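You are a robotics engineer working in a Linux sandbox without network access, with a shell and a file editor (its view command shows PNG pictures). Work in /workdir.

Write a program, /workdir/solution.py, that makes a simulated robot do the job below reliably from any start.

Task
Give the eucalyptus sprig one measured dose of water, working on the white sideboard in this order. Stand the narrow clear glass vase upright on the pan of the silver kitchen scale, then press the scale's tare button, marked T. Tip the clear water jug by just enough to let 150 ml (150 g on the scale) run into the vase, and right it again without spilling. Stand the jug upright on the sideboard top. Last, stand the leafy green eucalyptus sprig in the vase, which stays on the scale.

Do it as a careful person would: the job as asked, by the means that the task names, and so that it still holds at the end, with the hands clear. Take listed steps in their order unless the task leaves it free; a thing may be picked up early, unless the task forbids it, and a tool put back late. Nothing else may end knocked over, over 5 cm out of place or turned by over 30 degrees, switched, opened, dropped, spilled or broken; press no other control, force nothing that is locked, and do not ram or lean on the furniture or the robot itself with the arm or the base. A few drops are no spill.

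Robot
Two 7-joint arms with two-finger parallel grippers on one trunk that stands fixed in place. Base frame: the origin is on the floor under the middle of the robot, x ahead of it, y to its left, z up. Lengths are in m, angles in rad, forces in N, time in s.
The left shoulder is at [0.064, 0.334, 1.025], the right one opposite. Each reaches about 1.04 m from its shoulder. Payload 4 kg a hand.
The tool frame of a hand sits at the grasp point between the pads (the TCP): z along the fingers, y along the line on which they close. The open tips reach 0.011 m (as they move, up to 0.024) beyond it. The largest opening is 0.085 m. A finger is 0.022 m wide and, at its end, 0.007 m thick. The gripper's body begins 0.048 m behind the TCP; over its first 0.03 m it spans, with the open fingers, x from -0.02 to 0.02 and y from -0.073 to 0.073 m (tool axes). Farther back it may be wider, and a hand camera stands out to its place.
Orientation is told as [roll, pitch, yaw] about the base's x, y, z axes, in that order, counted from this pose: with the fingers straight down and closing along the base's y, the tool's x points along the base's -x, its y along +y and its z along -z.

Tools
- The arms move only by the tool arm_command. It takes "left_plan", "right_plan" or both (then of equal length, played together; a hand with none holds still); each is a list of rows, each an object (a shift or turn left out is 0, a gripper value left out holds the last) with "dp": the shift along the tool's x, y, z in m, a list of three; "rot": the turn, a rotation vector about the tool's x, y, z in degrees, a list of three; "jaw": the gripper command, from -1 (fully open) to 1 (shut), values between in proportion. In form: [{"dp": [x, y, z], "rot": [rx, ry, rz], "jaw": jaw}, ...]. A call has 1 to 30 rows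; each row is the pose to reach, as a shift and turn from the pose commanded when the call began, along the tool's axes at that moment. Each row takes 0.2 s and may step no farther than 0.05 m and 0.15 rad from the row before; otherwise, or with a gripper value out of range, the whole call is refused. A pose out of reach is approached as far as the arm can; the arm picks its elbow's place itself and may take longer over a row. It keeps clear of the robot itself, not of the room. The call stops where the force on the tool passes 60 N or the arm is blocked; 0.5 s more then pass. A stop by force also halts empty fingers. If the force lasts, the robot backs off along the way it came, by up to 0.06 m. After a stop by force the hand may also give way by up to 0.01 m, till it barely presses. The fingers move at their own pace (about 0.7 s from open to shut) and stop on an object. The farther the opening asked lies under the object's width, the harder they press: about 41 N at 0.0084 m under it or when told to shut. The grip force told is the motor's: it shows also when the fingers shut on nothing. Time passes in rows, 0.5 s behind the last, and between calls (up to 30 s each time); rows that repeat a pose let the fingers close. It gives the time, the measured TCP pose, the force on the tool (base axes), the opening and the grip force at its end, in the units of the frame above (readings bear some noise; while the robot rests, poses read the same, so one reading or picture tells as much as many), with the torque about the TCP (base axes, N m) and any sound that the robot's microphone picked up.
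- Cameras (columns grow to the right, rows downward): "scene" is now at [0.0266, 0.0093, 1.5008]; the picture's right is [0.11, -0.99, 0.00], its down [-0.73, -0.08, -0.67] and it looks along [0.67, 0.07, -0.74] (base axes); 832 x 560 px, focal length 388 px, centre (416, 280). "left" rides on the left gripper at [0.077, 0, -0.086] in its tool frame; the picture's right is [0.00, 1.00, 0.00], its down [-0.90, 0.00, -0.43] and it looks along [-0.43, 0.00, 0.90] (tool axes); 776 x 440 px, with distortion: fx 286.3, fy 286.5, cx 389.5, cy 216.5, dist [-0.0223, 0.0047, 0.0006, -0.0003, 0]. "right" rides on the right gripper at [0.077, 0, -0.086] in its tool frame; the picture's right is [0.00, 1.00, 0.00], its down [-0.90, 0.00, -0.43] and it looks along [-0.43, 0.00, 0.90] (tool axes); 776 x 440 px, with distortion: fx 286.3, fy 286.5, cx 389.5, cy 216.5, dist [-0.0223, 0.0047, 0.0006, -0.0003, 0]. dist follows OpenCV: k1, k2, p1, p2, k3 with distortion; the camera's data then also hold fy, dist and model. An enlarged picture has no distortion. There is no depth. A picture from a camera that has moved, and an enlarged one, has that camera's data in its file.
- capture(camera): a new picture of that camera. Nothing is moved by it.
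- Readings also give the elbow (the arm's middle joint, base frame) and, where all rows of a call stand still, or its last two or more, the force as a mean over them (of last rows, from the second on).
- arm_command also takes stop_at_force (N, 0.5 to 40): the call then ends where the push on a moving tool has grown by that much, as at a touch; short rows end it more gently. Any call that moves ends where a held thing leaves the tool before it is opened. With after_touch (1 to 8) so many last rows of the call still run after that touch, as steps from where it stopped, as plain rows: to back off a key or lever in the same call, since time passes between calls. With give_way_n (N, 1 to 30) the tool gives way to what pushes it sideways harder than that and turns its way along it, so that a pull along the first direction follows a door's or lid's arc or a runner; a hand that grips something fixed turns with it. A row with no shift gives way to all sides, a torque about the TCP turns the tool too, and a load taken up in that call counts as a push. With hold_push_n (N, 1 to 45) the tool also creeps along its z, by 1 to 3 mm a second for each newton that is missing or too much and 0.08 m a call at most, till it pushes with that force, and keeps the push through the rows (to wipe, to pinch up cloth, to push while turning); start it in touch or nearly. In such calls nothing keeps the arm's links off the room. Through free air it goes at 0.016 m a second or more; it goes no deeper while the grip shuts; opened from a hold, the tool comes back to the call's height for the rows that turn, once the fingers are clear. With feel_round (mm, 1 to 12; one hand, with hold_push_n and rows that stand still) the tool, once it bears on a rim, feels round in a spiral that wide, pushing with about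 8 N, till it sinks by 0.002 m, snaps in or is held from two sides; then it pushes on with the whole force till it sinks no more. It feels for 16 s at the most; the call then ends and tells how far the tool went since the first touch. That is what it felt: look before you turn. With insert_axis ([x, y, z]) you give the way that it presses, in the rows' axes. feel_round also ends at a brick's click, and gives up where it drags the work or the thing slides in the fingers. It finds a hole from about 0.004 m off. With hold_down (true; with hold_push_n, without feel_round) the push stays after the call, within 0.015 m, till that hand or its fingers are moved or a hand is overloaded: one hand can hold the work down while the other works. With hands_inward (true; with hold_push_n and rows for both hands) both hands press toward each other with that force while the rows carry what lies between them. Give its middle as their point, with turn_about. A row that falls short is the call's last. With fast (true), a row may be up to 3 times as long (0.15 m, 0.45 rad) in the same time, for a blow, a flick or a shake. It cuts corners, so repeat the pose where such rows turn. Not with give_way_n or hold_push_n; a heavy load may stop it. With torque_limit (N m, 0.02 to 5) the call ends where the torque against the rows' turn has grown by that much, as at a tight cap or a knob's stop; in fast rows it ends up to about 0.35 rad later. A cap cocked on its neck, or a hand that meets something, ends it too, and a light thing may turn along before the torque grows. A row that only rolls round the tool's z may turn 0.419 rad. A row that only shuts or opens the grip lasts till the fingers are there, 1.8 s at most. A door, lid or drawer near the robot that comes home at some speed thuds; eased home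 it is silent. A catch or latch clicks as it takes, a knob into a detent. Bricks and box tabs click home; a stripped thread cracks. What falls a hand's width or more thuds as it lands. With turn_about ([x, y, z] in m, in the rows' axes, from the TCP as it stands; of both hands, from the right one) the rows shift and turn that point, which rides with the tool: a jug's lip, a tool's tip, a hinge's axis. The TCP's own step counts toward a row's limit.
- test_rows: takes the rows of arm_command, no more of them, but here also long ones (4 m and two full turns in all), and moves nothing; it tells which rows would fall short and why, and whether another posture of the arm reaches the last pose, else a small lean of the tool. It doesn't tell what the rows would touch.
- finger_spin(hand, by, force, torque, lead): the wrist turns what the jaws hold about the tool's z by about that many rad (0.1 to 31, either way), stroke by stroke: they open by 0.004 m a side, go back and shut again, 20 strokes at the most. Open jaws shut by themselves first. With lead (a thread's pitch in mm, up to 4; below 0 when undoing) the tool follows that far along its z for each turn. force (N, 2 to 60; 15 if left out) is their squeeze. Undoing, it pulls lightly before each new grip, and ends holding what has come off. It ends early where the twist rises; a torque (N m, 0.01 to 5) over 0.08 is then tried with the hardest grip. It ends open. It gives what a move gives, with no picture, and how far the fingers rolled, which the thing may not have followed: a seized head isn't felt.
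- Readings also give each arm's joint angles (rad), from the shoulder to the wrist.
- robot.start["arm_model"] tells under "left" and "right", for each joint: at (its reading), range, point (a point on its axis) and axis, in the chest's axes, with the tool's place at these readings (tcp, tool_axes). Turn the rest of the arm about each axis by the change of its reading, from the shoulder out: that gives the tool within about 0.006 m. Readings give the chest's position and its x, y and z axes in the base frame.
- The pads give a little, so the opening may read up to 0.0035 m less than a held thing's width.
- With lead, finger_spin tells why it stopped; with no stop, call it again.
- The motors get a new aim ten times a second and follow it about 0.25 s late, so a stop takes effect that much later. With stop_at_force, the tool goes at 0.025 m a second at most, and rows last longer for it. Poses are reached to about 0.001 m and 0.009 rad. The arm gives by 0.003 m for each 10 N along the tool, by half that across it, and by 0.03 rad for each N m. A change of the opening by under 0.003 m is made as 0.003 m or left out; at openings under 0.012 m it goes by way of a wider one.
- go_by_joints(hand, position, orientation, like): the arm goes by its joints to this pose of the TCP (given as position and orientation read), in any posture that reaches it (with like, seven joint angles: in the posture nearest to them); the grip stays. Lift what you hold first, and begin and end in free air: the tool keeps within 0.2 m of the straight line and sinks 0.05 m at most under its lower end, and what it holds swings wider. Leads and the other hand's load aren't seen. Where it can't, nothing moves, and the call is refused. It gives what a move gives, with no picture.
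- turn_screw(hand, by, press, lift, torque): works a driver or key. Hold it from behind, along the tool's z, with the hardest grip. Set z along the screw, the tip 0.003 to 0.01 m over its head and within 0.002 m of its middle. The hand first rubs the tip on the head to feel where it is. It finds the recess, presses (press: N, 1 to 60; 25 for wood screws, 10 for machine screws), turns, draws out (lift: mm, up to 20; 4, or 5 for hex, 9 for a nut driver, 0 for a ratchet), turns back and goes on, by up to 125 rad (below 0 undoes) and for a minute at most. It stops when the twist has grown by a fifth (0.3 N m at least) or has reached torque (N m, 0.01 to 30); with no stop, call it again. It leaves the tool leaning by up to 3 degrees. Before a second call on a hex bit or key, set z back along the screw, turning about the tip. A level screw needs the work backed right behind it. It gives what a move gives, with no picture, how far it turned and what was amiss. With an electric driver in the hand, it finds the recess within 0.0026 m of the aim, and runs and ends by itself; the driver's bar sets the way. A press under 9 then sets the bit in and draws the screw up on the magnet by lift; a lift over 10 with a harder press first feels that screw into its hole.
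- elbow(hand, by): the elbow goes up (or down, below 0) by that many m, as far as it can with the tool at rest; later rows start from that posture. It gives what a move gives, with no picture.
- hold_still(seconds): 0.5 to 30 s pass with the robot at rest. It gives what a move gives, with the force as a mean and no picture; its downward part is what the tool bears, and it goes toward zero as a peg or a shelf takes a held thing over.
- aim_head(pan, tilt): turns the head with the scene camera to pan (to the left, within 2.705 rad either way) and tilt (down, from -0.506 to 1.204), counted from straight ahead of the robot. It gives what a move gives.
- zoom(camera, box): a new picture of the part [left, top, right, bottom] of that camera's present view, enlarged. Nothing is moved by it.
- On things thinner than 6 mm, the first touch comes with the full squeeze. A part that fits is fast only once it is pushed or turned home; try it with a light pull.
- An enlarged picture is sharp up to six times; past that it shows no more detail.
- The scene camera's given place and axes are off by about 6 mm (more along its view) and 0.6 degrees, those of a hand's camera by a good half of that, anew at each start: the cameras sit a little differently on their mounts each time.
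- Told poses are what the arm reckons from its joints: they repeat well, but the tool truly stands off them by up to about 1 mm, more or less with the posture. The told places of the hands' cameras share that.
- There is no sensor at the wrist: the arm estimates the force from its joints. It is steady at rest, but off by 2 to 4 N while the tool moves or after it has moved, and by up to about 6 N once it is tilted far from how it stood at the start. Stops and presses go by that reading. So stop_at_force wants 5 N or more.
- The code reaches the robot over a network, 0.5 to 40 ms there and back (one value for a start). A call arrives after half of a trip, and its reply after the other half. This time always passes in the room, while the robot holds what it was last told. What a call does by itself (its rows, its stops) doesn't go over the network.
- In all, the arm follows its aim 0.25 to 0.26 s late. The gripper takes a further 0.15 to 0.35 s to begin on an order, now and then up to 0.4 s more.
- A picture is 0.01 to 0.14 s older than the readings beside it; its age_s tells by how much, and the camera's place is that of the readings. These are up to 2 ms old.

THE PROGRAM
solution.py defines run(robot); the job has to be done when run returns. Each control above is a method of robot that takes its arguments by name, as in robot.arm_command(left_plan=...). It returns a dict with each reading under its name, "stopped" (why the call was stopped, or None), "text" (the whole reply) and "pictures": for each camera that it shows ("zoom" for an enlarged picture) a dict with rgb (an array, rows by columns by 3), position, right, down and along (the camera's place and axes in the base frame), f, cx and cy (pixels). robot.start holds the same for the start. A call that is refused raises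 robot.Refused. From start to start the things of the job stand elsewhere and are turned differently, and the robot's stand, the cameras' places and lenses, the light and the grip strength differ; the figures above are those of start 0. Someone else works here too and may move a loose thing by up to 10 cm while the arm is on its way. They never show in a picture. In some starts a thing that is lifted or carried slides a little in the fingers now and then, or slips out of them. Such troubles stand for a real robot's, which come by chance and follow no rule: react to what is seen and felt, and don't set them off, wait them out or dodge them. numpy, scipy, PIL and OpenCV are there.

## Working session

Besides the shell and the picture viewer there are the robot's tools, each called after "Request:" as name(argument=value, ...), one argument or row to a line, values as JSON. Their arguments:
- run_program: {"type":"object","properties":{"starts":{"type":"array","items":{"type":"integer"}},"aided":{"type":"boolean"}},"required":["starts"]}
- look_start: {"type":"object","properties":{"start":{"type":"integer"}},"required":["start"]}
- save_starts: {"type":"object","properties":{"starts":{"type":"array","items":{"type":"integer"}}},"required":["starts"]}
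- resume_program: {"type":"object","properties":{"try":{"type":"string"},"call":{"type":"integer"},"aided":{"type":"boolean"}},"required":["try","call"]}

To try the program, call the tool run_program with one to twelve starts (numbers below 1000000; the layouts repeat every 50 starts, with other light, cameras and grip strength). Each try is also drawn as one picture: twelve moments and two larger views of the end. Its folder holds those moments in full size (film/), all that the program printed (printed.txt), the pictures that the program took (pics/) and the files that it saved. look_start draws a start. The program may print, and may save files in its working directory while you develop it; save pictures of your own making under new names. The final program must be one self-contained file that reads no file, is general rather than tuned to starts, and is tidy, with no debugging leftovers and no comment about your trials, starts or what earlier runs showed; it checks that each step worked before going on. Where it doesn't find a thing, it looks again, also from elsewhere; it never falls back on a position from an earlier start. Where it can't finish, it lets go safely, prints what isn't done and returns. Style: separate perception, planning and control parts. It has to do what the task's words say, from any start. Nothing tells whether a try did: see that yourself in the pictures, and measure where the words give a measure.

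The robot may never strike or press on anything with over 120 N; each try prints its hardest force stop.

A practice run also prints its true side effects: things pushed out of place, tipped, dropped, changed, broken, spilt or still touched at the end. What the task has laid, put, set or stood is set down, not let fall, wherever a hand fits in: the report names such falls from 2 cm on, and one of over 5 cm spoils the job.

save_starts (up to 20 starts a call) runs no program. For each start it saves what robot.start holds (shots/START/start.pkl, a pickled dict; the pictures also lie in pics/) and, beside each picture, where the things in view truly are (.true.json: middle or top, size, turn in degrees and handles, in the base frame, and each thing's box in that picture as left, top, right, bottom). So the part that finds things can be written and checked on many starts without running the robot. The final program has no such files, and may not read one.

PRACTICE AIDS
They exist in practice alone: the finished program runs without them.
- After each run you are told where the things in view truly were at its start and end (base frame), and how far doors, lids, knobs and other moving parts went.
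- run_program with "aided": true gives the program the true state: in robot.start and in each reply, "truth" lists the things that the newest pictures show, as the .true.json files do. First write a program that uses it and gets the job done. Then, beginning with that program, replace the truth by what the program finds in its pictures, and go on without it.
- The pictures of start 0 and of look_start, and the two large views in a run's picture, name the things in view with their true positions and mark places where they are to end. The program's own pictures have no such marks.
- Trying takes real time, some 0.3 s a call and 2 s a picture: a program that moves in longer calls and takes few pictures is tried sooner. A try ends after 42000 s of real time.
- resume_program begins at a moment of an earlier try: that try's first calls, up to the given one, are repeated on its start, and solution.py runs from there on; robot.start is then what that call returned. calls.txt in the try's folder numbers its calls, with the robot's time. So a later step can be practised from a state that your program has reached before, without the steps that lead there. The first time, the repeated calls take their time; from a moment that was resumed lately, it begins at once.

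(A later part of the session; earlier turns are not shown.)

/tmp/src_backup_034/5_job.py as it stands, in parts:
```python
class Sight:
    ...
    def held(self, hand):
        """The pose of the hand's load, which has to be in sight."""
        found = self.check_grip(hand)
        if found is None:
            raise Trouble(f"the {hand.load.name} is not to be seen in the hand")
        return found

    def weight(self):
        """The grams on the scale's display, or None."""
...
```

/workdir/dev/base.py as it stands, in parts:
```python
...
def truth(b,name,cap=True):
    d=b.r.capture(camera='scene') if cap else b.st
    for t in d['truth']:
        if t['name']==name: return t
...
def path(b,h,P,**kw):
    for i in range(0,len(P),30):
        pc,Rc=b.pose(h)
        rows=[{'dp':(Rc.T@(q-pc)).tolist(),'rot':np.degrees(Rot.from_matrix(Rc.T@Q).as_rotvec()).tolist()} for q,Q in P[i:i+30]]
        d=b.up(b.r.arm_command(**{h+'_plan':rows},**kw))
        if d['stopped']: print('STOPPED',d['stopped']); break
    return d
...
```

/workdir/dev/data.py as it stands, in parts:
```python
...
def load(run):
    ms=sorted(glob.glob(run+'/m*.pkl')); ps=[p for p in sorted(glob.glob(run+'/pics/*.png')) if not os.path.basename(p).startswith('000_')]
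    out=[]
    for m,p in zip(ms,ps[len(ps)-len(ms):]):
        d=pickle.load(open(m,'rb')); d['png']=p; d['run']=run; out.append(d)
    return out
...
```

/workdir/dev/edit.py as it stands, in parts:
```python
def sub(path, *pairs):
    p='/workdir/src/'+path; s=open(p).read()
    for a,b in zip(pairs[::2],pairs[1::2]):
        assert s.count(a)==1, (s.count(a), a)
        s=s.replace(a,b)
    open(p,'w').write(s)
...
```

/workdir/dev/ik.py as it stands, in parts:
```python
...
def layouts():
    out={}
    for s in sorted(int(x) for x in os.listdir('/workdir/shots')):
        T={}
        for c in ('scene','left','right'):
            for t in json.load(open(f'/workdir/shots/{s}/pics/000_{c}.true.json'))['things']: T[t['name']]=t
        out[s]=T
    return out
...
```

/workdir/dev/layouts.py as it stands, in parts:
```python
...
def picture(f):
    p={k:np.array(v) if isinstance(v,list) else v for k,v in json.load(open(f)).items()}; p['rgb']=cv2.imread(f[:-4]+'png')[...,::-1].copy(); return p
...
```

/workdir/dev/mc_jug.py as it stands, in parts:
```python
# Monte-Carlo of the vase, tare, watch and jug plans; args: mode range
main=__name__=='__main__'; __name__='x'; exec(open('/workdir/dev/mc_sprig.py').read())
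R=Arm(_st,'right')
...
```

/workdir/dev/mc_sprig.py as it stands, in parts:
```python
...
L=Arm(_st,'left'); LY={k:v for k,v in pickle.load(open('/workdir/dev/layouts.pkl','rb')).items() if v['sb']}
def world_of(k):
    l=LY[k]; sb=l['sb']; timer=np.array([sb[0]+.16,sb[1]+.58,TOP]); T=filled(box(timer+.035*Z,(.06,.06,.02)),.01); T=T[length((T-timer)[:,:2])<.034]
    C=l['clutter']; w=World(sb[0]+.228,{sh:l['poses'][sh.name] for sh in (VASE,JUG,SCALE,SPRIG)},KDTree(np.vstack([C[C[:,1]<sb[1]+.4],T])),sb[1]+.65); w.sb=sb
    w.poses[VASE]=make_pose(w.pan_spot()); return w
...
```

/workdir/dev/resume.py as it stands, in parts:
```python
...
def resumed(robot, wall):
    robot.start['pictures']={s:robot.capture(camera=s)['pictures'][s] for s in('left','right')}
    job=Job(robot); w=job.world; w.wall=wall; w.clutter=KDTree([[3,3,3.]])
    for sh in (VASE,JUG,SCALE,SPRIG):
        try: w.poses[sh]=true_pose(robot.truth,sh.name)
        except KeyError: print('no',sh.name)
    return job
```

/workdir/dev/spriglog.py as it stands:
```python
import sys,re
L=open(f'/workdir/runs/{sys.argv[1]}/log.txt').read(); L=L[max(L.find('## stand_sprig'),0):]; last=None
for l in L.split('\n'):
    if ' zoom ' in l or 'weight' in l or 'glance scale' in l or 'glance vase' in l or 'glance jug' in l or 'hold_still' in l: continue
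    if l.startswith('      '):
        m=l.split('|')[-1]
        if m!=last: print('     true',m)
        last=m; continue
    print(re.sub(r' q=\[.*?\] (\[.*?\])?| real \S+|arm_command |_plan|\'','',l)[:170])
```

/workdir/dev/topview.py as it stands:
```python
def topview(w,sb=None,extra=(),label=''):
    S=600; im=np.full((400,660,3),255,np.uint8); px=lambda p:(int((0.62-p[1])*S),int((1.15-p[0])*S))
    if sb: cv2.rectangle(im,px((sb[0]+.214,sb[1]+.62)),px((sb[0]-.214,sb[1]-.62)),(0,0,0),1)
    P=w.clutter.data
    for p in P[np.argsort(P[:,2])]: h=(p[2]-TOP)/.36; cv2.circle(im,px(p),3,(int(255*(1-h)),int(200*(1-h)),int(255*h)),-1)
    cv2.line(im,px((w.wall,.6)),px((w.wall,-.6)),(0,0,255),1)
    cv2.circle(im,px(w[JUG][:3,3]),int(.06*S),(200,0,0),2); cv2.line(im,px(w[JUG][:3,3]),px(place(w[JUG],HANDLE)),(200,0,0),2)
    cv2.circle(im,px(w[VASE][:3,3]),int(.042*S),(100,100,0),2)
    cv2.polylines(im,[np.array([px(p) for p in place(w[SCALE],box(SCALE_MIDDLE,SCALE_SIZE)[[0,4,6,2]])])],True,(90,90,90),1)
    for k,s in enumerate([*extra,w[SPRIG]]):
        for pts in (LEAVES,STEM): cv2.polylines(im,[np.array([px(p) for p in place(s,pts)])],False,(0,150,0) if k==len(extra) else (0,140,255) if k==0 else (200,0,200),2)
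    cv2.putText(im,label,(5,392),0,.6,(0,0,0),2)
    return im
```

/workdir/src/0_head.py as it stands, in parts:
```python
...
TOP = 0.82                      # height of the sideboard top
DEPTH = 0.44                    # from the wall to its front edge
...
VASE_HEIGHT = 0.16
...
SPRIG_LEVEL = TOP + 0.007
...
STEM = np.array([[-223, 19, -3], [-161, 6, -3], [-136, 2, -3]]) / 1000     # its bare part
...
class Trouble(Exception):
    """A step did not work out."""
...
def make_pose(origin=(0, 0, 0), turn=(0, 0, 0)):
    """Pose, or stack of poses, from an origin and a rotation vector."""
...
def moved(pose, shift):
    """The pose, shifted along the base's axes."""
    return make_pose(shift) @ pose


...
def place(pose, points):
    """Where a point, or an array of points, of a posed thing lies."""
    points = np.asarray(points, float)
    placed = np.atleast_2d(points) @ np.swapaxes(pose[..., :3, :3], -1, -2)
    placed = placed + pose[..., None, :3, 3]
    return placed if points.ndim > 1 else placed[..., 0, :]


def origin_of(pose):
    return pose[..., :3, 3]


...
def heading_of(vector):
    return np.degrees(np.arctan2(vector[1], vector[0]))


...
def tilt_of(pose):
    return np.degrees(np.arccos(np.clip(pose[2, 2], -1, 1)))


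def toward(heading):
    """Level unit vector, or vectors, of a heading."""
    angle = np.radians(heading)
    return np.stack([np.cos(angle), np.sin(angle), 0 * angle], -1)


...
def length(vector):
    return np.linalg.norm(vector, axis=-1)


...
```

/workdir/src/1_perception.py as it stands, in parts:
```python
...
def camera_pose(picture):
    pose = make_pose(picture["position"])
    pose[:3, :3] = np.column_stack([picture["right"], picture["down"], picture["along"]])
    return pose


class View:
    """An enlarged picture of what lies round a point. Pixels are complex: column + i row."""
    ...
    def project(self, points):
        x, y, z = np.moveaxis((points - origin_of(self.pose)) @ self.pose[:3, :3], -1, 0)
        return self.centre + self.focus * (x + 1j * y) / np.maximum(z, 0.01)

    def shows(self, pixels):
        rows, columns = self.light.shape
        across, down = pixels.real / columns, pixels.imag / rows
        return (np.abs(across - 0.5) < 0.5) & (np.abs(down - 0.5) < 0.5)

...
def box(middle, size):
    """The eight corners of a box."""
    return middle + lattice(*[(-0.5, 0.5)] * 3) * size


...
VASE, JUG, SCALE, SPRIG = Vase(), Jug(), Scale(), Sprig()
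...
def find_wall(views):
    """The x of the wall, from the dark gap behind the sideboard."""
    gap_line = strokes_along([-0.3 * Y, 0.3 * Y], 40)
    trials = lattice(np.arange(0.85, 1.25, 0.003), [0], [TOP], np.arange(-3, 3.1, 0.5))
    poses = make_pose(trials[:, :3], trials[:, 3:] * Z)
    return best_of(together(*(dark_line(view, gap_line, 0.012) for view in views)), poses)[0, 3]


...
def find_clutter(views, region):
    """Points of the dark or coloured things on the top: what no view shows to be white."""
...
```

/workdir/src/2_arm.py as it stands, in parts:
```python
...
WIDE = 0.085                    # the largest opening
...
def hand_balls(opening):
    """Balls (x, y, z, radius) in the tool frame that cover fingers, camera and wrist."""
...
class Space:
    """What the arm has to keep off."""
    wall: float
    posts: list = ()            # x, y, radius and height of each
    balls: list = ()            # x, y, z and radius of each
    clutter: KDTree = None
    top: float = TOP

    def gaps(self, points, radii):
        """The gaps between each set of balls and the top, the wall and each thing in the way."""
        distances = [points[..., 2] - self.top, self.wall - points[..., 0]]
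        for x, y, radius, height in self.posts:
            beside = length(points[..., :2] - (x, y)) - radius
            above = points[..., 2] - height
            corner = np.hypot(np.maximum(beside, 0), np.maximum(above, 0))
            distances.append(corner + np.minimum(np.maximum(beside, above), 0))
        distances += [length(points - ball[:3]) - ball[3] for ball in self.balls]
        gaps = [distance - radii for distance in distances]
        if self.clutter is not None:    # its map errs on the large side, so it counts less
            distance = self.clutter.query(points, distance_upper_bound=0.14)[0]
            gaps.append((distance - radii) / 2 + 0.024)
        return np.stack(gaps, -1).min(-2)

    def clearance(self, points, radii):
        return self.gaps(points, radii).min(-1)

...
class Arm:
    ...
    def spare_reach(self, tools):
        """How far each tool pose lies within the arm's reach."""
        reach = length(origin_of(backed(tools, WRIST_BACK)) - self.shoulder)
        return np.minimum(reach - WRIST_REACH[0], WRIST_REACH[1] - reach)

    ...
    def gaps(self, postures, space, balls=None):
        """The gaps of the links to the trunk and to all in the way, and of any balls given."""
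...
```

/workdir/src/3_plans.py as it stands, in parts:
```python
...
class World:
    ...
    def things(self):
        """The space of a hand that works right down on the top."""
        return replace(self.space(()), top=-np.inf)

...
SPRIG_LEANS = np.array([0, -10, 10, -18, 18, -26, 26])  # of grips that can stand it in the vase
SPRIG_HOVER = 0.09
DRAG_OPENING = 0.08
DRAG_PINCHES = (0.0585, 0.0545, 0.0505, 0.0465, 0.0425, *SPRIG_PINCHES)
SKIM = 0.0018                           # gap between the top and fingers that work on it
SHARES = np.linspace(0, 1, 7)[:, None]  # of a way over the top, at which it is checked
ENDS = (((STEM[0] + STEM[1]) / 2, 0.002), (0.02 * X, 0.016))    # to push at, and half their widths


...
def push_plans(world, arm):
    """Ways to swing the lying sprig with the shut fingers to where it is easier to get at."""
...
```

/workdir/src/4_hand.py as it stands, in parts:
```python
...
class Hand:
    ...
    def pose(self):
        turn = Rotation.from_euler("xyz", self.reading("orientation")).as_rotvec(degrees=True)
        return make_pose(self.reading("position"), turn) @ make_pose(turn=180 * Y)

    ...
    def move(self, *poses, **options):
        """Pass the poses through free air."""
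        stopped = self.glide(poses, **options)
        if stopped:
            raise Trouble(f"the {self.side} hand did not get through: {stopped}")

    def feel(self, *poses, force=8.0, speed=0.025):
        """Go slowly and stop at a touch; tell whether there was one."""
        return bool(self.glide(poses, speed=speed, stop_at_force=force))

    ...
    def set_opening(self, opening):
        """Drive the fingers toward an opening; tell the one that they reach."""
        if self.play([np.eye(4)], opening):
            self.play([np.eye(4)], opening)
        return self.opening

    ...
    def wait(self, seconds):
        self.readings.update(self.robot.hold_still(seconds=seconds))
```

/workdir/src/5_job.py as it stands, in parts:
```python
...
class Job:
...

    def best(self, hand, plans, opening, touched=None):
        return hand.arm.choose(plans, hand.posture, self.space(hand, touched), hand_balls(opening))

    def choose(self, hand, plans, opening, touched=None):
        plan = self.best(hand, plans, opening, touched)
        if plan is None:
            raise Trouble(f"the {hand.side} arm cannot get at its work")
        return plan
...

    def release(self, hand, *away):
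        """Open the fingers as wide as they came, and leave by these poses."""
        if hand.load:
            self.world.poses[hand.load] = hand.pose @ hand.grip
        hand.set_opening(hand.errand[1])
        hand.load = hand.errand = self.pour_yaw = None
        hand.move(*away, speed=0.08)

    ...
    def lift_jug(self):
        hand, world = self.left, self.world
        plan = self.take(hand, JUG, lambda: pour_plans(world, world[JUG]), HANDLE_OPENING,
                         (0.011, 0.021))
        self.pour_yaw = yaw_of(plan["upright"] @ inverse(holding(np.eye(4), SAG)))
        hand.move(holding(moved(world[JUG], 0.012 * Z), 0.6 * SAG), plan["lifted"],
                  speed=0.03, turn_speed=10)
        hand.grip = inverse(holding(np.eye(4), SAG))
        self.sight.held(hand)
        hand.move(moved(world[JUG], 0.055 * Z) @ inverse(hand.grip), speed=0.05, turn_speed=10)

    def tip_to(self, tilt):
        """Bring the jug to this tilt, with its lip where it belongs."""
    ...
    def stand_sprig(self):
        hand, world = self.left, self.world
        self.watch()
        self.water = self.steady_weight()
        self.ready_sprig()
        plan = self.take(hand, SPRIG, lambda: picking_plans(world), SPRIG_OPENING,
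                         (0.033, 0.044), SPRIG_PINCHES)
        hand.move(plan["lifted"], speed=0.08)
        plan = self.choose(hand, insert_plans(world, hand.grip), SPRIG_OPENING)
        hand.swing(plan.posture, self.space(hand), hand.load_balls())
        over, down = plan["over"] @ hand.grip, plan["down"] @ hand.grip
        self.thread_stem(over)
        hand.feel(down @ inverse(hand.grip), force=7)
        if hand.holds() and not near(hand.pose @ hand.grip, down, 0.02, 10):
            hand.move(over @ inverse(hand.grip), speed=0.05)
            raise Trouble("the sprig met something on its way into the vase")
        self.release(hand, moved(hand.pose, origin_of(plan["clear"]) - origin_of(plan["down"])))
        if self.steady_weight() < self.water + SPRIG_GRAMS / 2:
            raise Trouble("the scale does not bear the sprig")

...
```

View /workdir/dev/v/t89.png

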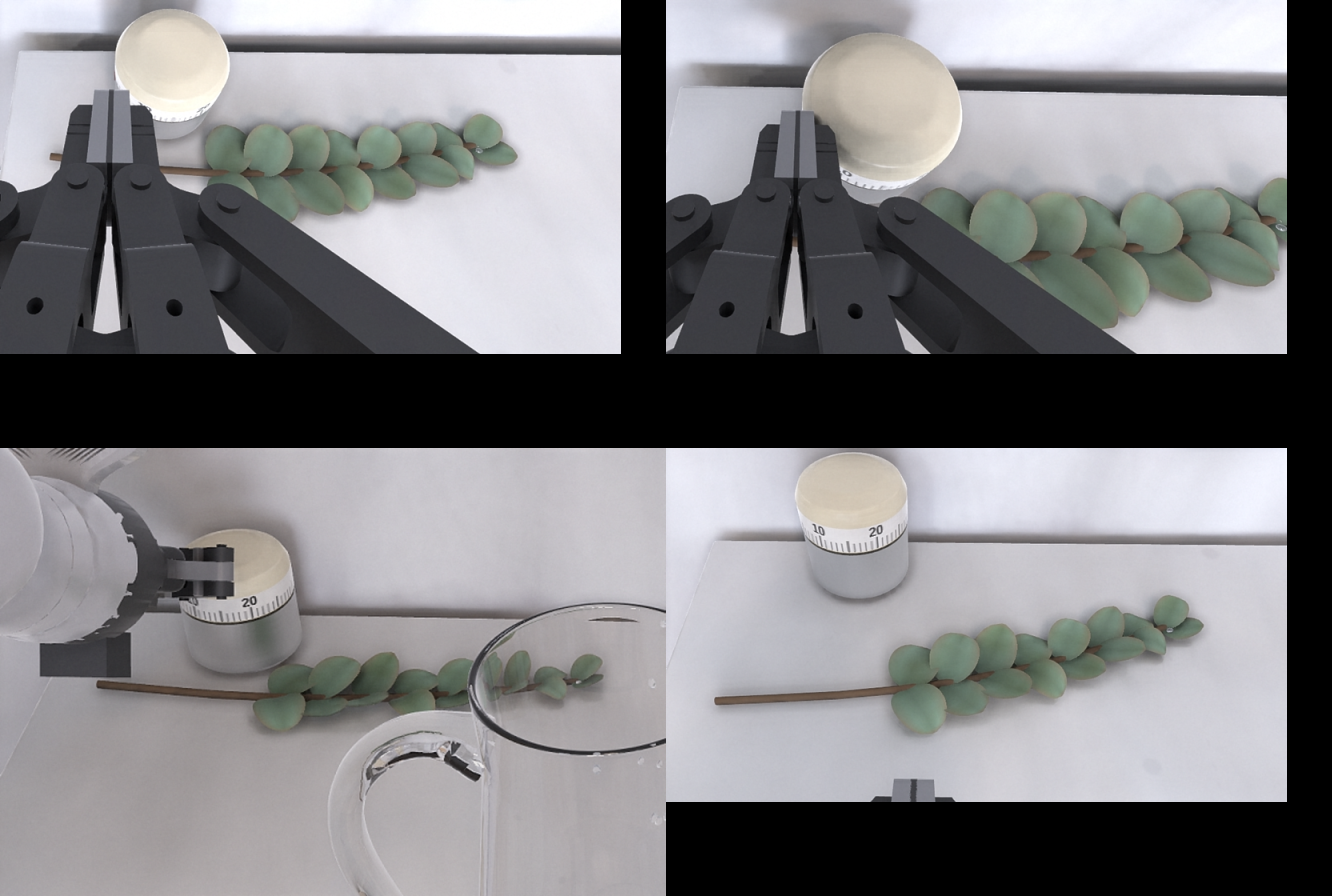

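```bash
cd /workdir && cat dev/layouts.py dev/mc_sprig.py dev/mcsum.sh; sed -n 1,50p runs/038_start89/log.txt | grep -n "zoom\|capture" | cut -c1-100 | tail -8
```

```text
# builds dev/layouts.pkl: truth and the perceived wall + clutter of each layout that has been run
exec(open('/workdir/dev/data.py').read())
def truth_of(s):
    T={}
    for k in range(s,300,50):
        for f in glob.glob(f'/workdir/shots/{k}/**/*.true.json',recursive=True):
            j=json.load(open(f)); j=j if isinstance(j,list) else j.get('things',j)
            for t in j: T.setdefault(t['name'],t)
    return T
def picture(f):
    p={k:np.array(v) if isinstance(v,list) else v for k,v in json.load(open(f)).items()}; p['rgb']=cv2.imread(f[:-4]+'png')[...,::-1].copy(); return p
def views_of(s):
    for run in sorted([r for k in range(s,200,50) for r in glob.glob(f'/workdir/runs/0*_start{k}')],reverse=True):
        fs=sorted(glob.glob(run+'/pics/*_zoom.json'))[:7]; ps=[picture(f) for f in fs]
        wide=[i for i,p in enumerate(ps) if p['f']<420 and abs(p['cx']-p['rgb'].shape[1]/2)<12 and abs(p['cy']-p['rgb'].shape[0]/2)<12]
        if len(wide)==3 and ps[wide[0]]['rgb'].shape[0]==560: return run,[View(ps[i],place(camera_pose(ps[i]),Z)) for i in wide],View(ps[wide[-1]+1],AHEAD)
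if __name__=='__main__':
    out={}
    for s in range(40):
        T=truth_of(s); v=views_of(s)
        if not v or any(n not in T for n in ('glass vase','kitchen scale pan','water jug','eucalyptus sprig')): print(s,'missing',v and v[0],list(T)); continue
        run,views,over=v; wall=find_wall([over]); poses={sh.name:true_pose(T,sh.name) for sh in (VASE,JUG,SCALE,SPRIG)}
        P=find_clutter(views,box((wall-DEPTH/2)*X+TOP*Z,(DEPTH-.02,1.4,0)))
        known=np.vstack([place(poses['sprig'],LEAVES),origin_of(poses['vase']),origin_of(poses['jug']),place(poses['scale'],DISPLAY)])
        P=P[KDTree(known[:,:2]).query(P[:,:2])[0]>.075]
        sb=T.get('sideboard top',{}); out[s]=dict(wall=wall,poses=poses,clutter=P,sb=sb.get('top'),T=T)
        print(s,'wall %.3f'%wall,sb.get('top'),sb.get('size'),'jug',poses['jug'][:2,3].round(2),'sprig mid',T['eucalyptus sprig']['centre'][:2],'grip',poses['sprig'][:2,3].round(2),round(yaw_of(poses['sprig'])))
    pickle.dump(out,open('/workdir/dev/layouts.pkl','wb'))
    print({n:(t.get('centre') or t.get('top'),t.get('size')) for n,t in out[35]['T'].items()})
def all_views():
    for run in sorted(glob.glob('/workdir/runs/0[23]*_start*')):
        fs=sorted(glob.glob(run+'/pics/*_zoom.json'))[:7]; ps=[picture(f) for f in fs]
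        wide=[i for i,p in enumerate(ps) if p['f']<420 and abs(p['cx']-p['rgb'].shape[1]/2)<12 and abs(p['cy']-p['rgb'].shape[0]/2)<12]
        if len(wide)==3 and ps[wide[0]]['rgb'].shape[0]==560: yield run,int(run.split('start')[-1])%50,[View(ps[i],place(camera_pose(ps[i]),Z)) for i in wide],View(ps[wide[-1]+1],AHEAD)
# Monte-Carlo of the jug's rest and the sprig's shifting; args: first last mode
import os; os.environ['OMP_NUM_THREADS']=os.environ['OPENBLAS_NUM_THREADS']='1'
exec(open('/workdir/dev/data.py').read()); exec(open('/workdir/dev/topview.py').read())
L=Arm(_st,'left'); LY={k:v for k,v in pickle.load(open('/workdir/dev/layouts.pkl','rb')).items() if v['sb']}
def world_of(k):
    l=LY[k]; sb=l['sb']; timer=np.array([sb[0]+.16,sb[1]+.58,TOP]); T=filled(box(timer+.035*Z,(.06,.06,.02)),.01); T=T[length((T-timer)[:,:2])<.034]
    C=l['clutter']; w=World(sb[0]+.228,{sh:l['poses'][sh.name] for sh in (VASE,JUG,SCALE,SPRIG)},KDTree(np.vstack([C[C[:,1]<sb[1]+.4],T])),sb[1]+.65); w.sb=sb
    w.poses[VASE]=make_pose(w.pan_spot()); return w
def fits(w,s):
    o=place(s,SPRIG.outline); return w.gap_to_edges(o).min()>-.005 and w.gap_to_fixtures(o).min()>.01 and length(o-origin_of(w[JUG])).min()>.065
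def lying(mid,yaw): return make_pose((*mid,SPRIG_LEVEL),yaw*Z)@make_pose(.088*X)
def case(n,mode):
    r=np.random.default_rng(n); k=sorted(LY)[n%len(LY)]; w=world_of(k); sb=w.sb
    if mode!='orig':
        for _ in range(999):
            s=lying((sb[0]+r.uniform(-.16,.1),sb[1]+r.uniform(.42,.61)),r.uniform(0,360))
            if fits(w,s): w.poses[SPRIG]=s; break
    ch=lambda plans,now,without,op:L.choose(plans,now,w.space((),without),hand_balls(op))
    o=[f'{n} L{k}']
    if w[JUG][0,3]>.835:
        w.poses[JUG]=make_pose(origin_of(w[JUG]),130*Z); p=ch(slide_plans(w),REST,JUG,HANDLE_OPENING)
        if not p: w.poses[JUG]=make_pose(origin_of(w[JUG]),180*Z); p=ch(slide_plans(w),REST,JUG,HANDLE_OPENING)
        if p: w.poses[JUG]=p['slid']@inverse(p['grip'])@w[JUG]
        if w[JUG][0,3]>.84: o.append(f'JUGFAR{w[JUG][0,3]:.2f}')
    w.poses[JUG]=make_pose(origin_of(w[JUG]),100*Z)
    try: plans=jug_rest_plans(w,L,holding(pouring(w,95,0),SAG))
    except TypeError: plans=jug_rest_plans(w,holding(pouring(w,95,0),SAG))
    q=ch(plans,REST,JUG,HANDLE_OPENING)
    if not q: return o+['NOREST'],w,[]
    w.poses[JUG]=q['down']@inverse(holding(np.eye(4),SAG))
    if mode=='moved':
        for _ in range(999):
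            s=moved(w[SPRIG],r.uniform(.05,.1)*toward(r.uniform(0,360)))
            if fits(w,s): w.poses[SPRIG]=s; break
    trail=[]
    for i in range(5):
        p=ch(picking_plans(w),REST,SPRIG,SPRIG_OPENING)
        if p:
            g=inverse(p['grip'])@w[SPRIG]; o.append(f'take{np.degrees(np.arcsin(g[2,0])):.0f}:{p.cost:.1f}')
            o.append('ok' if ch(insert_plans(w,g),p.posture,SPRIG,SPRIG_OPENING) else 'NOINSERT'); break
        p=ch(drag_plans(w,L),REST,SPRIG,DRAG_OPENING); kind='drag'
        if not p: p=ch(push_plans(w,L),REST,SPRIG,0); kind='push'
        if not p: o.append('STUCK'); break
        trail.append(w[SPRIG]); w.poses[SPRIG]=p['shifted']@inverse(p['grip'])@w[SPRIG] if kind=='drag' else pushed(w[SPRIG],p)
        o.append(f'{kind}:{p.cost:.1f}/p{tilt_of(p["grip"])-90:.0f}/t{wrapped(yaw_of(w[SPRIG])-yaw_of(trail[-1])):.0f}')
    else: o.append('ENDLESS')
    return o,w,trail
def pushed(s,p):
    a,b,c=(origin_of(p[k]@make_pose((-.011,0,.024)))[:2] for k in('grip','half','shifted')); M=2*np.array([b-a,c-a]); m=np.linalg.solve(M,[b@b-a@a,c@c-a@a])
    t=wrapped(heading_of(c-m)-heading_of(a-m)); t-=np.sign(t)*np.degrees(.018/length(a-m)); return turn_about(np.r_[m,0],t*Z)@s
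if __name__=='__main__':
    mode=sys.argv[1]; os.makedirs('/tmp/mc',exist_ok=True)
    for n in eval(sys.argv[2]):
        t=time.time(); o,w,trail=case(n,mode); print(*o,f'{time.time()-t:.0f}s',flush=True)
        cv2.imwrite(f'/tmp/mc/{mode}{n}.png',topview(w,w.sb,trail,' '.join(o)))
for f in "$@"; do echo "$f: $(wc -l < $f) cases, ok $(grep -c ' ok' $f), drag $(grep -c drag $f), push $(grep -c push $f)"; grep -v ' ok' $f; done
36:20 zoom {'camera': 'left', 'box': [496, 96, 675, 198]} sprig real 0.9
38:21 zoom {'camera': 'right', 'box': [78, 198, 194, 264]} scale real 1.1
40:22 zoom {'camera': 'right', 'box': [130, 132, 340, 251]} vase real 0.6
42:23 zoom {'camera': 'left', 'box': [506, 65, 776, 218]} jug real 0.8
44:24 zoom {'camera': 'left', 'box': [499, 97, 668, 193]} sprig real 0.9
46:25 zoom {'camera': 'scene', 'box': [0, 0, 832, 560]} sprig real 0.9
47:26 zoom {'camera': 'left', 'box': [0, 0, 776, 440]} sprig real 0.6
48:27 zoom {'camera': 'right', 'box': [0, 0, 776, 440]} sprig real 0.7
```

```bash
cd /workdir && cat > dev/timer.py <<'E'
exec(open('/workdir/dev/layouts.py').read().split("if __name__")[0])
LY=pickle.load(open('/workdir/dev/layouts.pkl','rb'))
def wide_of(run):
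    out=[]
    for f in sorted(glob.glob(run+'/pics/*_zoom.json'))[:32]:
        j=json.load(open(f))
        if j['f']<420 and (abs(j['cx']-416)<12 and abs(j['cy']-280)<12 or abs(j['cx']-388)<12 and abs(j['cy']-220)<12): out.append(picture(f))
    return [View(p,place(camera_pose(p),Z)) for p in out[:3]] if len(out)>=3 and out[0]['rgb'].shape[0]==560 else None
def timers():
    if os.path.exists('/tmp/timers.pkl'): return pickle.load(open('/tmp/timers.pkl','rb'))
    T={k:v['T']['kitchen timer']['centre'] for k,v in LY.items() if 'kitchen timer' in v['T']}
    for run in sorted(glob.glob('/workdir/runs/0[23]*_start*')):
        k=int(run.split('start')[-1])%50
        if k in T: continue
        for f in sorted(glob.glob(run+'/m*.pkl'))[::10]:
            t=pickle.load(open(f,'rb'))['truth'].get('kitchen timer')
            if t: T[k]=t['centre']; break
    pickle.dump(T,open('/tmp/timers.pkl','wb')); return T
if __name__=='__main__':
    T=timers(); print({k:(np.round(np.array(v[:2])-LY[k]['sb'][:2],2).tolist()) for k,v in T.items() if k in LY and LY[k]['sb']})
    for run in sorted(glob.glob('/workdir/runs/03[578]*_start*')):
        k=int(run.split('start')[-1])%50; V=wide_of(run)
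        if not V or k not in T: continue
        t=np.array(T[k]); wall=find_wall(V)
        P=find_clutter(V,box((wall-DEPTH/2)*X+TOP*Z,(DEPTH-.02,1.4,0))); N=P[length((P-t)[:,:2])<.06]
        print(run[-12:],len(N),(((N-t).min(0)*1000).round(),((N-t).max(0)*1000).round()) if len(N) else '',[bool(v.shows(v.project(t+.04*Z))) for v in V])
E
python3 dev/timer.py
```

```text
{1: [0.15, 0.61], 3: [0.15, 0.6], 2: [0.11, 0.55], 4: [0.15, 0.61], 7: [0.09, 0.55], 10: [0.15, 0.51], 11: [0.11, 0.55], 12: [0.15, 0.62], 13: [0.15, 0.58], 8: [0.1, 0.55], 9: [0.15, 0.58], 15: [0.18, 0.55], 16: [0.19, 0.55], 18: [0.15, 0.52], 19: [0.19, 0.55], 20: [0.15, 0.59], 22: [0.11, 0.55], 23: [0.15, 0.6], 24: [0.15, 0.61], 25: [0.18, 0.55], 26: [0.15, 0.61], 27: [0.15, 0.62], 28: [0.12, 0.55], 29: [0.09, 0.55], 35: [0.19, 0.55], 39: [0.19, 0.55], 31: [0.15, 0.6], 32: [0.15, 0.6], 33: [0.15, 0.5], 36: [0.17, 0.55]}
/035_start31 325 (array([-38., -29.,   8.]), array([52., 41., 88.])) [True, True, False]
/035_start32 294 (array([-55., -32.,   8.]), array([55., 38., 98.])) [True, True, False]
/035_start33 310 (array([-39., -35.,   8.]), array([51., 35., 88.])) [True, True, False]
/035_start35 237 (array([-31., -30.,   8.]), array([29., 30., 78.])) [True, True, False]
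/035_start36 254 (array([-41., -20.,   8.]), array([49., 30., 78.])) [True, True, False]
/035_start39 206 (array([-21., -30.,   8.]), array([29., 30., 78.])) [True, True, False]
/037_start35 243 (array([-31., -30.,   8.]), array([29., 30., 78.])) [True, True, False]
/037_start39 174 (array([-21., -30.,   8.]), array([29., 20., 78.])) [True, True, False]
038_start115 286 (array([-45., -30.,   8.]), array([25., 30., 88.])) [True, True, False]
038_start120 294 (array([-30., -20.,   8.]), array([50., 40., 88.])) [True, True, False]
038_start129 268 (array([-32., -50.,   8.]), array([58., 30., 88.])) [True, True, False]
/038_start81 260 (array([-35., -29.,   8.]), array([55., 31., 88.])) [True, True, False]
/038_start82 178 (array([-31., -22.,   8.]), array([49., 28., 78.])) [True, True, False]
/038_start83 193 (array([-25., -25.,   8.]), array([55., 35., 78.])) [True, True, False]
/038_start85 217 (array([-37., -30.,   8.]), array([23., 30., 68.])) [True, True, False]
/038_start86 253 (array([-45., -40.,   8.]), array([25., 30., 78.])) [True, True, False]
/038_start89 244 (array([-37., -40.,   8.]), array([23., 30., 78.])) [True, True, False]
```

```bash
cd /workdir && grep -c "## push_sprig" runs/03[678]*/log.txt | grep -v ":0"; for r in $(grep -l "## push_sprig" runs/03[678]*/log.txt | grep -v start89); do echo == $r; python3 dev/spriglog.py $(basename $(dirname $r)) | awk '/## push_sprig/{p=1} /## drag_sprig/{p=0} p' | grep -v glance | cut -c1-170 | head -16; done; grep -A1 "^31[123] " runs/038_start89/log.txt | cut -c1-330; python3 - <<'E'
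import pickle
for n in (310,317): 
    d=pickle.load(open(f'/workdir/runs/038_start89/m{n}.pkl','rb')); print(d['st']['left_position'],d['st']['left_orientation'])
E
```

```text
runs/037_start39/log.txt:1
runs/038_start139/log.txt:1
runs/038_start89/log.txt:3
== runs/037_start39/log.txt
## push_sprig call 297
298 t=215.2 {left: 1} p=[0.6497, 0.1959, 1.0836] w=0.0 g=22.1 F=[-2.4, -0.4, -0.1]  
  > plan ([shifted, clear], 4.9, [0.29, 1.08, 0.93, 1.17, 1.3, -0.82, -1.72])
299 t=218.3 go_by_joints {hand: left} p=[0.862, 0.3379, 1.2514] w=0.0 g=21.6 F=[-2.4, 1.7, -1.5]  
300 t=220.2 go_by_joints {hand: left} p=[0.9132, 0.3307, 0.9433] w=0.0 g=21.6 F=[-0.9, 1.6, 0.1]  
304 t=223.6 {left: 6} p=[0.9582, 0.3231, 0.8841] w=0.0 g=21.9 F=[-1.1, -0.7, -0.4]  
307 t=226.4 {left: 10, stop_at_force: 10} p=[0.9584, 0.3236, 0.8446] w=0.0 g=21.4 F=[-0.2, -1.2, 0.5]  
308 t=231.7 {left: 24, stop_at_force: 10} p=[0.8543, 0.307, 0.8473] w=0.0 g=22.1 F=[1.3, 1.6, 2.7]  
     true  sprig [0.885, 0.205, 0.828] y-86.0 t3
309 t=232.4 {left: 1} p=[0.8543, 0.307, 0.8473] w=0.0 g=22.3 F=[1.4, 1.6, 2.5]  
310 t=234.1 {left: 6} p=[0.8536, 0.3065, 0.9041] w=0.0 g=22.0 F=[-0.5, -1.0, -0.1]  
     true  sprig [0.885, 0.205, 0.828] y-86.0 t0
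  > plan None
  > plan ([shifted, clear], 7.3, [0.11, 1.14, 0.81, 1.01, 1.39, -1.38, -1.31])
== runs/038_start139/log.txt
## push_sprig call 283
284 t=211.2 {left: 1} p=[0.6474, 0.1983, 1.0847] w=0.0 g=22.8 F=[0.7, -1.2, 2.4]  
  > plan ([shifted, clear], 4.7, [0.06, 1.01, 0.16, 0.75, -0.18, 0.7, 0.08])
285 t=214.9 go_by_joints {hand: left} p=[0.9113, 0.2169, 1.1628] w=0.0 g=22.7 F=[0.5, -0.7, 2.4]  
286 t=217.8 go_by_joints {hand: left} p=[0.9243, 0.3242, 0.955] w=0.0 g=22.7 F=[1.5, -1.4, 1.4]  
290 t=221.2 {left: 6} p=[0.9638, 0.318, 0.888] w=0.0 g=23.0 F=[0.3, 0.2, 1.2]  
294 t=224.6 {left: 11, stop_at_force: 10} p=[0.9639, 0.318, 0.8462] w=0.0 g=22.6 F=[0.2, 0.1, 2.3]  
295 t=229.9 {left: 24, stop_at_force: 10} p=[0.8594, 0.2998, 0.8495] w=0.0 g=22.2 F=[2.0, -0.9, 2.5]  
     true  sprig [0.892, 0.208, 0.828] y-82.0 t3
296 t=230.6 {left: 1} p=[0.8594, 0.2998, 0.8495] w=0.0 g=22.9 F=[1.9, -1.0, 2.5]  
     true  sprig [0.891, 0.208, 0.828] y-82.0 t3
297 t=232.4 {left: 6} p=[0.859, 0.3001, 0.9071] w=0.0 g=22.8 F=[-0.2, 0.2, 2.9]  
     true  sprig [0.89, 0.207, 0.828] y-81.0 t0
  > plan None
  > plan ([shifted, clear], 7.4, [-0.48, 1.12, -0.72, 1.09, -0.37, 0.6, 1.4])
311 t=235.5 arm_command {'left_plan': 11, 'stop_at_force': 10} p=[1.0159, 0.3812, 0.844] q=[0.02, 1.33, 0.37, 0.6, 2.28, -0.34, -2.58]  w=0.0 g=25.1 F=[-2.0, -2.1, -0.8]   real 4.4
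      vase [0.852, -0.073, 0.918] y71.0 t0 | jug [0.726, 0.129, 0.925] y95.0 t0 | sprig [1.005, 0.282, 0.828] y-97.0 t0
312 t=240.4 arm_command {'left_plan': 21, 'stop_at_force': 10} p=[0.9191, 0.3704, 0.8447] q=[-0.21, 1.09, -0.3, 1.2, 2.36, 0.14, -2.11]  w=0.0 g=25.2 F=[0.4, -2.0, -3.4]   real 7.9
      vase [0.852, -0.073, 0.918] y71.0 t0 | jug [0.726, 0.129, 0.925] y95.0 t0 | sprig [0.969, 0.278, 0.828] y-86.0 t0
313 t=245.1 arm_command {'left_plan': 21, 'stop_at_force': 10} p=[0.8423, 0.3085, 0.8437] q=[-0.26, 1.03, -0.53, 1.54, 2.51, 0.47, -2.2]  w=0.0 g=25.4 F=[1.6, -2.7, -1.5]   real 6.2
      vase [0.852, -0.073, 0.918] y71.0 t0 | jug [0.726, 0.129, 0.925] y95.0 t0 | sprig [0.969, 0.278, 0.828] y-86.0 t0
[1.0161, 0.3818, 0.8858] [0.0, 0.96, -3.134]
[0.8425, 0.3085, 0.9044] [-0.002, 0.967, 3.138]
```

```bash
cd /workdir && cat > /tmp/t89.py <<'E'
exec(open('/workdir/dev/mc_sprig.py').read().split("if __name__")[0])
exec(open('/workdir/dev/timer.py').read().split("if __name__=='__main__':\n    T")[0].replace("exec(open('/workdir/dev/layouts.py').read().split(\"if __name__\")[0])",""))
def picture(f):
    p={k:np.array(v) if isinstance(v,list) else v for k,v in json.load(open(f)).items()}; p['rgb']=cv2.imread(f[:-4]+'png')[...,::-1].copy(); return p
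V=wide_of('/workdir/runs/038_start89'); w=world_of(39); w.wall=1.084
P=find_clutter(V,box((w.wall-DEPTH/2)*X+TOP*Z,(DEPTH-.02,1.4,0))); w.clutter=KDTree(P[length((P-(1.048,.35,0))[:,:2])<.05])
w.poses[JUG]=make_pose(np.array([.726,.129,TOP])-.0235*toward(95),95*Z); w.poses[SPRIG]=make_pose((1.006,.194,SPRIG_LEVEL),-85*Z)
balls=hand_balls(0); rows=[]
for p in push_plans(w,L):
    poses=np.array(list(p.poses.values())); pts=place(poses,balls[:,:3])
    room=w.things().clearance(pts,balls[:,3]).min(); sp=L.spare_reach(poses).min(); c=(w.clutter.query(pts)[0]-balls[:,3]).min()
    if min(room,sp)>0: rows.append((round(p.cost+100*max(.03-room,0),2),round(p.cost,2),round(room,3),round(c,3),round(sp,3),origin_of(p['grip']).round(3).tolist(),round(heading_of(p['grip'][:3,2])),round(tilt_of(p['grip'])-90)))
for r in sorted(rows)[:25]: print(*r)
print(len(rows))
E
python3 /tmp/t89.py
```

```text
5.33 4.69 0.024 -0.001 0.027 [1.015, 0.384, 0.845] 0 35
5.37 4.84 0.025 0.001 0.009 [1.016, 0.387, 0.845] -15 35
5.37 4.84 0.025 0.001 0.009 [1.016, 0.387, 0.845] -15 35
5.63 4.99 0.024 -0.001 0.027 [1.015, 0.384, 0.845] 0 35
5.67 5.14 0.025 0.001 0.009 [1.016, 0.387, 0.845] -15 35
6.14 5.5 0.024 -0.001 0.027 [1.015, 0.384, 0.845] 0 35
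6.18 5.14 0.02 -0.009 0.019 [1.016, 0.38, 0.845] 15 35
6.18 5.65 0.025 0.001 0.009 [1.016, 0.387, 0.845] -15 35
6.69 5.65 0.02 -0.009 0.019 [1.016, 0.38, 0.845] 15 35
7.22 4.84 0.006 -0.009 0.019 [1.016, 0.38, 0.845] 15 35
7.51 4.69 0.002 -0.001 0.027 [1.015, 0.384, 0.845] 0 35
10.05 9.41 0.024 -0.001 0.027 [1.015, 0.384, 0.845] 0 35
10.09 9.56 0.025 0.001 0.009 [1.016, 0.387, 0.845] -15 35
10.6 9.56 0.02 -0.009 0.019 [1.016, 0.38, 0.845] 15 35
14
```

```bash
cd /workdir && cat dev/mc_jug.py | head -60; cp -r src /tmp/src_038
```

```text
# Monte-Carlo of the vase, tare, watch and jug plans; args: mode range
main=__name__=='__main__'; __name__='x'; exec(open('/workdir/dev/mc_sprig.py').read())
R=Arm(_st,'right')
REL={n:np.array([l['poses'][n][:2,3]-l['sb'][:2] for l in LY.values()]) for n in('vase','scale','jug')}
def ok(w):
    v,j=origin_of(w[VASE])[None],origin_of(w[JUG])[None]; h=place(w[JUG],.105*X)[None]; c=place(w[SCALE],box(SCALE_MIDDLE,SCALE_SIZE))
    return (min(w.gap_to_edges(v),w.gap_to_scale(v))>.048 and w.clutter.query(v+.03*Z)[0]>.03 and min(w.gap_to_edges(j),w.gap_to_fixtures(j))>.062 and w.gap_to_scale(h)>.01 and w.gap_to_edges(c).min()>-.005
            and length(place(w[SPRIG],SPRIG.outline)-j).min()>.065)
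def make(n,mode):
    r=np.random.default_rng(n); k=sorted(LY)[n%len(LY)]; w=world_of(k); sb=np.array(w.sb); w.poses[VASE]=LY[k]['poses']['vase']; P=dict(w.poses)
    for _ in range(9999):
        w.poses=dict(P)
        if mode=='random':
            for sh in (VASE,SCALE,JUG):
                a=REL[sh.name]; w.poses[sh]=make_pose((*(sb[:2]+r.uniform(a.min(0)-.01,a.max(0)+.01)),sh.level),(r.uniform(0,360) if sh is JUG else 0)*Z)
        elif mode!='orig':
            sh={'vase':VASE,'jug':JUG,'scale':SCALE}[mode]; w.poses[sh]=moved(w[sh],r.uniform(.06,.1)*toward(r.uniform(0,360)))
        if mode=='orig' or ok(w): break
    else: w.poses=dict(P)
    return k,w
def case(n,mode):
    k,w=make(n,mode); o=[f'{n} L{k}']; w.trail=[w[JUG]]; w.vase0=w[VASE]
    def ch(A,plans,without,op,balls=()): return A.choose(plans,REST,w.space(balls,without),hand_balls(op))
    if not ch(R,vase_plans(w),VASE,WIDE): return o+['NOVASE'],w
    w.poses[VASE]=make_pose(w.pan_spot())
    if not ch(R,tare_plans(w),SCALE,0): return o+['NOTARE'],w
    def pour_cost(j):
        p=ch(L,pour_plans(w,j),JUG,HANDLE_OPENING); return p.cost if p else np.inf
    for _ in range(7):
        spot=np.minimum(origin_of(w[JUG]),(LIFTING_X,np.inf,np.inf))
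        costs={y:pour_cost(make_pose(spot,y*Z))+abs(wrapped(y-yaw_of(w[JUG])))/60 for y in (70,85,100,115)}; wanted=min(costs,key=costs.get)
        if pour_cost(w[JUG])<costs[wanted]+1.5: break
        p=(w[JUG][0,3]>LIFTING_X+.035 or abs(wrapped(wanted-yaw_of(w[JUG])))<10) and ch(L,slide_plans(w),JUG,HANDLE_OPENING)
        if p: w.poses[JUG]=p['slid']@inverse(p['grip'])@w[JUG]; o.append('slide')
        else:
            p=ch(L,turn_plans(w,wanted),JUG,RIM_OPENING)
            if not p: return o+[f'NOTURN {costs[wanted]:.1f}'],w
            w.poses[JUG]=p['turned']@inverse(p['grip'])@w[JUG]; o.append(f'turn{yaw_of(w[JUG]):.0f}')
    else: return o+['ENDLESS'],w
    q=ch(R,watch_plans(w),None,WIDE)
    if not q: return o+['NOWATCH'],w
    b=hand_balls(WIDE); J=R.forward(q.posture[None])[1][0]
    balls=np.vstack([np.column_stack([place(q['watch'],b[:,:3]),b[:,3]]),np.column_stack([np.linspace(J[3],J[5],4),[.06]*4])])
    p=ch(L,pour_plans(w,w[JUG]),JUG,HANDLE_OPENING,balls)
    if not p: return o+['NOPOUR'],w
    if not ch(L,jug_rest_plans(w,L,p['upright']),JUG,HANDLE_OPENING,balls): return o+['NOREST'],w
    return o+['ok'],w
if main:
    mode=sys.argv[1]
    for n in eval(sys.argv[2]):
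        t=time.time(); o,w=case(n,mode); print(*o,'jug',w.trail[0][:2,3].round(2),round(yaw_of(w.trail[0])),'scale',w[SCALE][:2,3].round(2),'vase',w.vase0[:2,3].round(2),f'{time.time()-t:.0f}s',flush=True)
        cv2.imwrite(f'/tmp/mc/j{mode}{n}.png',topview(w,w.sb,(),' '.join(o)))
```

```bash
cd /workdir && python3 - <<'E'
exec(open('dev/edit.py').read())
sub('2_arm.py',
"""    top: float = TOP

""","""    top: float = TOP
    slack: float = 0.005        # by which the map of the clutter is taken to be too large

""",
"""        gaps = [distance - radii for distance in distances]
        if self.clutter is not None:    # its map errs on the large side, so it counts less
            distance = self.clutter.query(points, distance_upper_bound=0.14)[0]
            gaps.append((distance - radii) / 2 + 0.024)
        return np.stack(gaps, -1).min(-2)
""","""        if self.clutter is not None:
            distances.append(self.clutter.query(points, distance_upper_bound=0.13)[0] + self.slack)
        return np.stack([distance - radii for distance in distances], -1).min(-2)
""")
sub('3_plans.py',
"""ENDS = (((STEM[0] + STEM[1]) / 2, 0.002), (0.02 * X, 0.016))    # to push at, and half their widths
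""","""ENDS = ((0.5 * STEM[0] + 0.5 * STEM[1], 0.002),     # places to push at, and half their widths
        (0.8 * STEM[0] + 0.2 * STEM[1], 0.002), (0.02 * X, 0.016))
""")
E
(python3 dev/mc_jug.py orig 'range(37)' > /tmp/j_orig.txt; python3 dev/mc_jug.py vase 'range(74)' > /tmp/j_vase.txt) & 
python3 dev/mc_sprig.py moved 'range(100)' > /tmp/s_moved.txt; wait; sh dev/mcsum.sh /tmp/j_orig.txt /tmp/j_vase.txt /tmp/s_moved.txt
```

```text
/tmp/j_orig.txt: 37 cases, ok 37, drag 0, push 0
/tmp/j_vase.txt: 74 cases, ok 72, drag 0, push 0
8 L11 NOVASE jug [0.9  0.09] 126 scale [ 0.79 -0.13] vase [ 0.82 -0.34] 0s
32 L38 NOVASE jug [0.79 0.09] 8 scale [ 0.69 -0.08] vase [ 0.68 -0.31] 0s
/tmp/s_moved.txt: 100 cases, ok 99, drag 19, push 7
45 L15 push:5.9/p65/t30 push:5.5/p65/t-30 STUCK 4s
```

```bash
cd /workdir && python3 - <<'E'
exec(open('dev/edit.py').read())
sub('5_job.py',
'''    def best(self, hand, plans, opening, touched=None):
        return hand.arm.choose(plans, hand.posture, self.space(hand, touched), hand_balls(opening))

    def choose(self, hand, plans, opening, touched=None):
        plan = self.best(hand, plans, opening, touched)
        if plan is None:
''','''    def best(self, hand, plans, opening, touched=None, slack=Space.slack):
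        space = replace(self.space(hand, touched), slack=slack)
        return hand.arm.choose(plans, hand.posture, space, hand_balls(opening))

    def choose(self, hand, plans, opening, touched=None):
        """The best plan; if there is no other, one that goes close by the clutter."""
        plans = list(plans)
        plan = (self.best(hand, plans, opening, touched)
                or self.best(hand, plans, opening, touched, slack=0.025))
        if plan is None:
''',
'''    def release(self, hand, *away):
        """Open the fingers as wide as they came, and leave by these poses."""
''','''    def release(self, hand, *away, opening=None):
        """Open the fingers, as wide as they came unless told, and leave by these poses."""
''',
"hand.set_opening(hand.errand[1])","hand.set_opening(opening or hand.errand[1])",
'''        self.release(hand, moved(hand.pose, origin_of(plan["clear"]) - origin_of(plan["down"])))
''','''        self.release(hand, moved(hand.pose, origin_of(plan["clear"]) - origin_of(plan["down"])),
                     opening=WIDE)
''',
'''            self.sight.held(hand)
            hand.feel(moved(over, -0.045 * Z)''','''            self.sight.held(hand)
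            if length(place(hand.grip, STEM[0])) < LEAST_HOLD:
                raise Trouble("the fingers hold the sprig too far down")
            hand.feel(moved(over, -0.045 * Z)''')
sub('3_plans.py',
"SPRIG_HOVER = 0.09\n","SPRIG_HOVER = 0.09\nLEAST_HOLD = VASE_HEIGHT + 0.027        # from the stem's end, for fingers that clear the vase\n")
E
grep -h "held sprig" runs/03[578]*/log.txt | python3 -c "
import sys,re,numpy as np
L=[np.linalg.norm(np.array(re.findall(r'\[([^\]]*)\]',l)[-1].split(),float)) for l in sys.stdin if 'inhand' in l]
print(np.sort(np.round(L)))"
cat > /tmp/x.py <<'E'
def run(robot):
    job=resumed(robot,1.084); h=job.left
    print('w',job.sight.weight())
    h.set_opening(WIDE); h.wait(.5); print('wide',job.sight.weight()); robot.capture(camera='left')
    d=-.02*toward(heading_of(h.pose[:3,2]))
    for i in range(5):
        h.move(moved(h.pose,d),speed=.08); print(i,job.sight.weight(),robot.truth['glass vase']['centre']); robot.capture(camera='left')
E
sh dev/xbuild.sh /tmp/x.py
```

```text
[167. 180. 193. 215. 216. 217. 217. 218. 221. 221. 221. 222. 222. 222.
 223. 224. 225. 225. 225. 226. 226. 227. 227. 227. 228. 228. 228. 229.
 229. 229. 230. 231. 231. 231. 232. 232.]
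```

Request:
resume_program(
  try="038_start129",
  call=319,
  aided=true,
)

```text
start 129: the program ran to its end; ended at 286 s after 24 calls; force stops 0; side effects: none; picture: runs/040_start129/film.png
truly, at the start (base frame, m): glass vase middle [0.652, -0.189, 0.9], turned 172.0 degrees; kitchen scale pan top [0.719, -0.03, 0.838], turned -90.0 degrees; kitchen scale tare button middle [0.615, -0.085, 0.839], slid to -0.0 (shut 0.0, open 0.002); water jug middle [0.813, 0.162, 0.925], turned 157.0 degrees; sideboard top top [0.812, -0.15, 0.82], turned -90.0 degrees; eucalyptus sprig middle [0.849, 0.309, 0.828], turned -180.0 degrees
truly, at the end (base frame, m): glass vase middle [0.71, -0.014, 0.918], turned 177.0 degrees; kitchen scale pan top [0.719, -0.03, 0.838], turned -90.0 degrees; kitchen scale tare button middle [0.615, -0.085, 0.839], slid to -0.0 (shut 0.0, open 0.002); water jug middle [0.843, 0.155, 0.925], turned 81.0 degrees; sideboard top top [0.812, -0.15, 0.82], turned -90.0 degrees; eucalyptus sprig middle [0.702, 0.003, 0.98], turned 173.0 degrees; kitchen scale middle [0.701, -0.03, 0.829], turned -90.0 degrees; glue bottle middle [0.851, -0.2, 0.907], turned -100.0 degrees; press wheel middle [0.8, -0.505, 1.114], turned to 0.0 degrees (shut 0.0, open 2400.0); press platen middle [0.8, -0.5, 0.925], slid to 0.0 (shut 0.0, open 0.06); top sideboard drawer middle [0.744, -0.15, 0.646], slid to 0.0 (shut 0.0, open 0.328)
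truly, parts that move: kitchen scale tare button slides from 0 (shut) to 2 (open) mm: -0 at the start, -0 to -0 on the way, -0 at the end; press wheel turns from 0 (shut) to 2400 (open) degrees: 0 at the start, 0 to 0 on the way, 0 at the end; top sideboard drawer slides from 0 (shut) to 328 (open) mm: 0 at the start, 0 to 0 on the way, 0 at the end; press platen slides from 0 (shut) to 60 (open) mm: 0 at the start, 0 to 0 on the way, 0 at the end
w 191
wide 191
0 141 [0.71, -0.014, 0.918]
1 141 [0.71, -0.014, 0.918]
2 141 [0.71, -0.014, 0.918]
3 141 [0.71, -0.014, 0.918]
4 141 [0.71, -0.014, 0.918]
```

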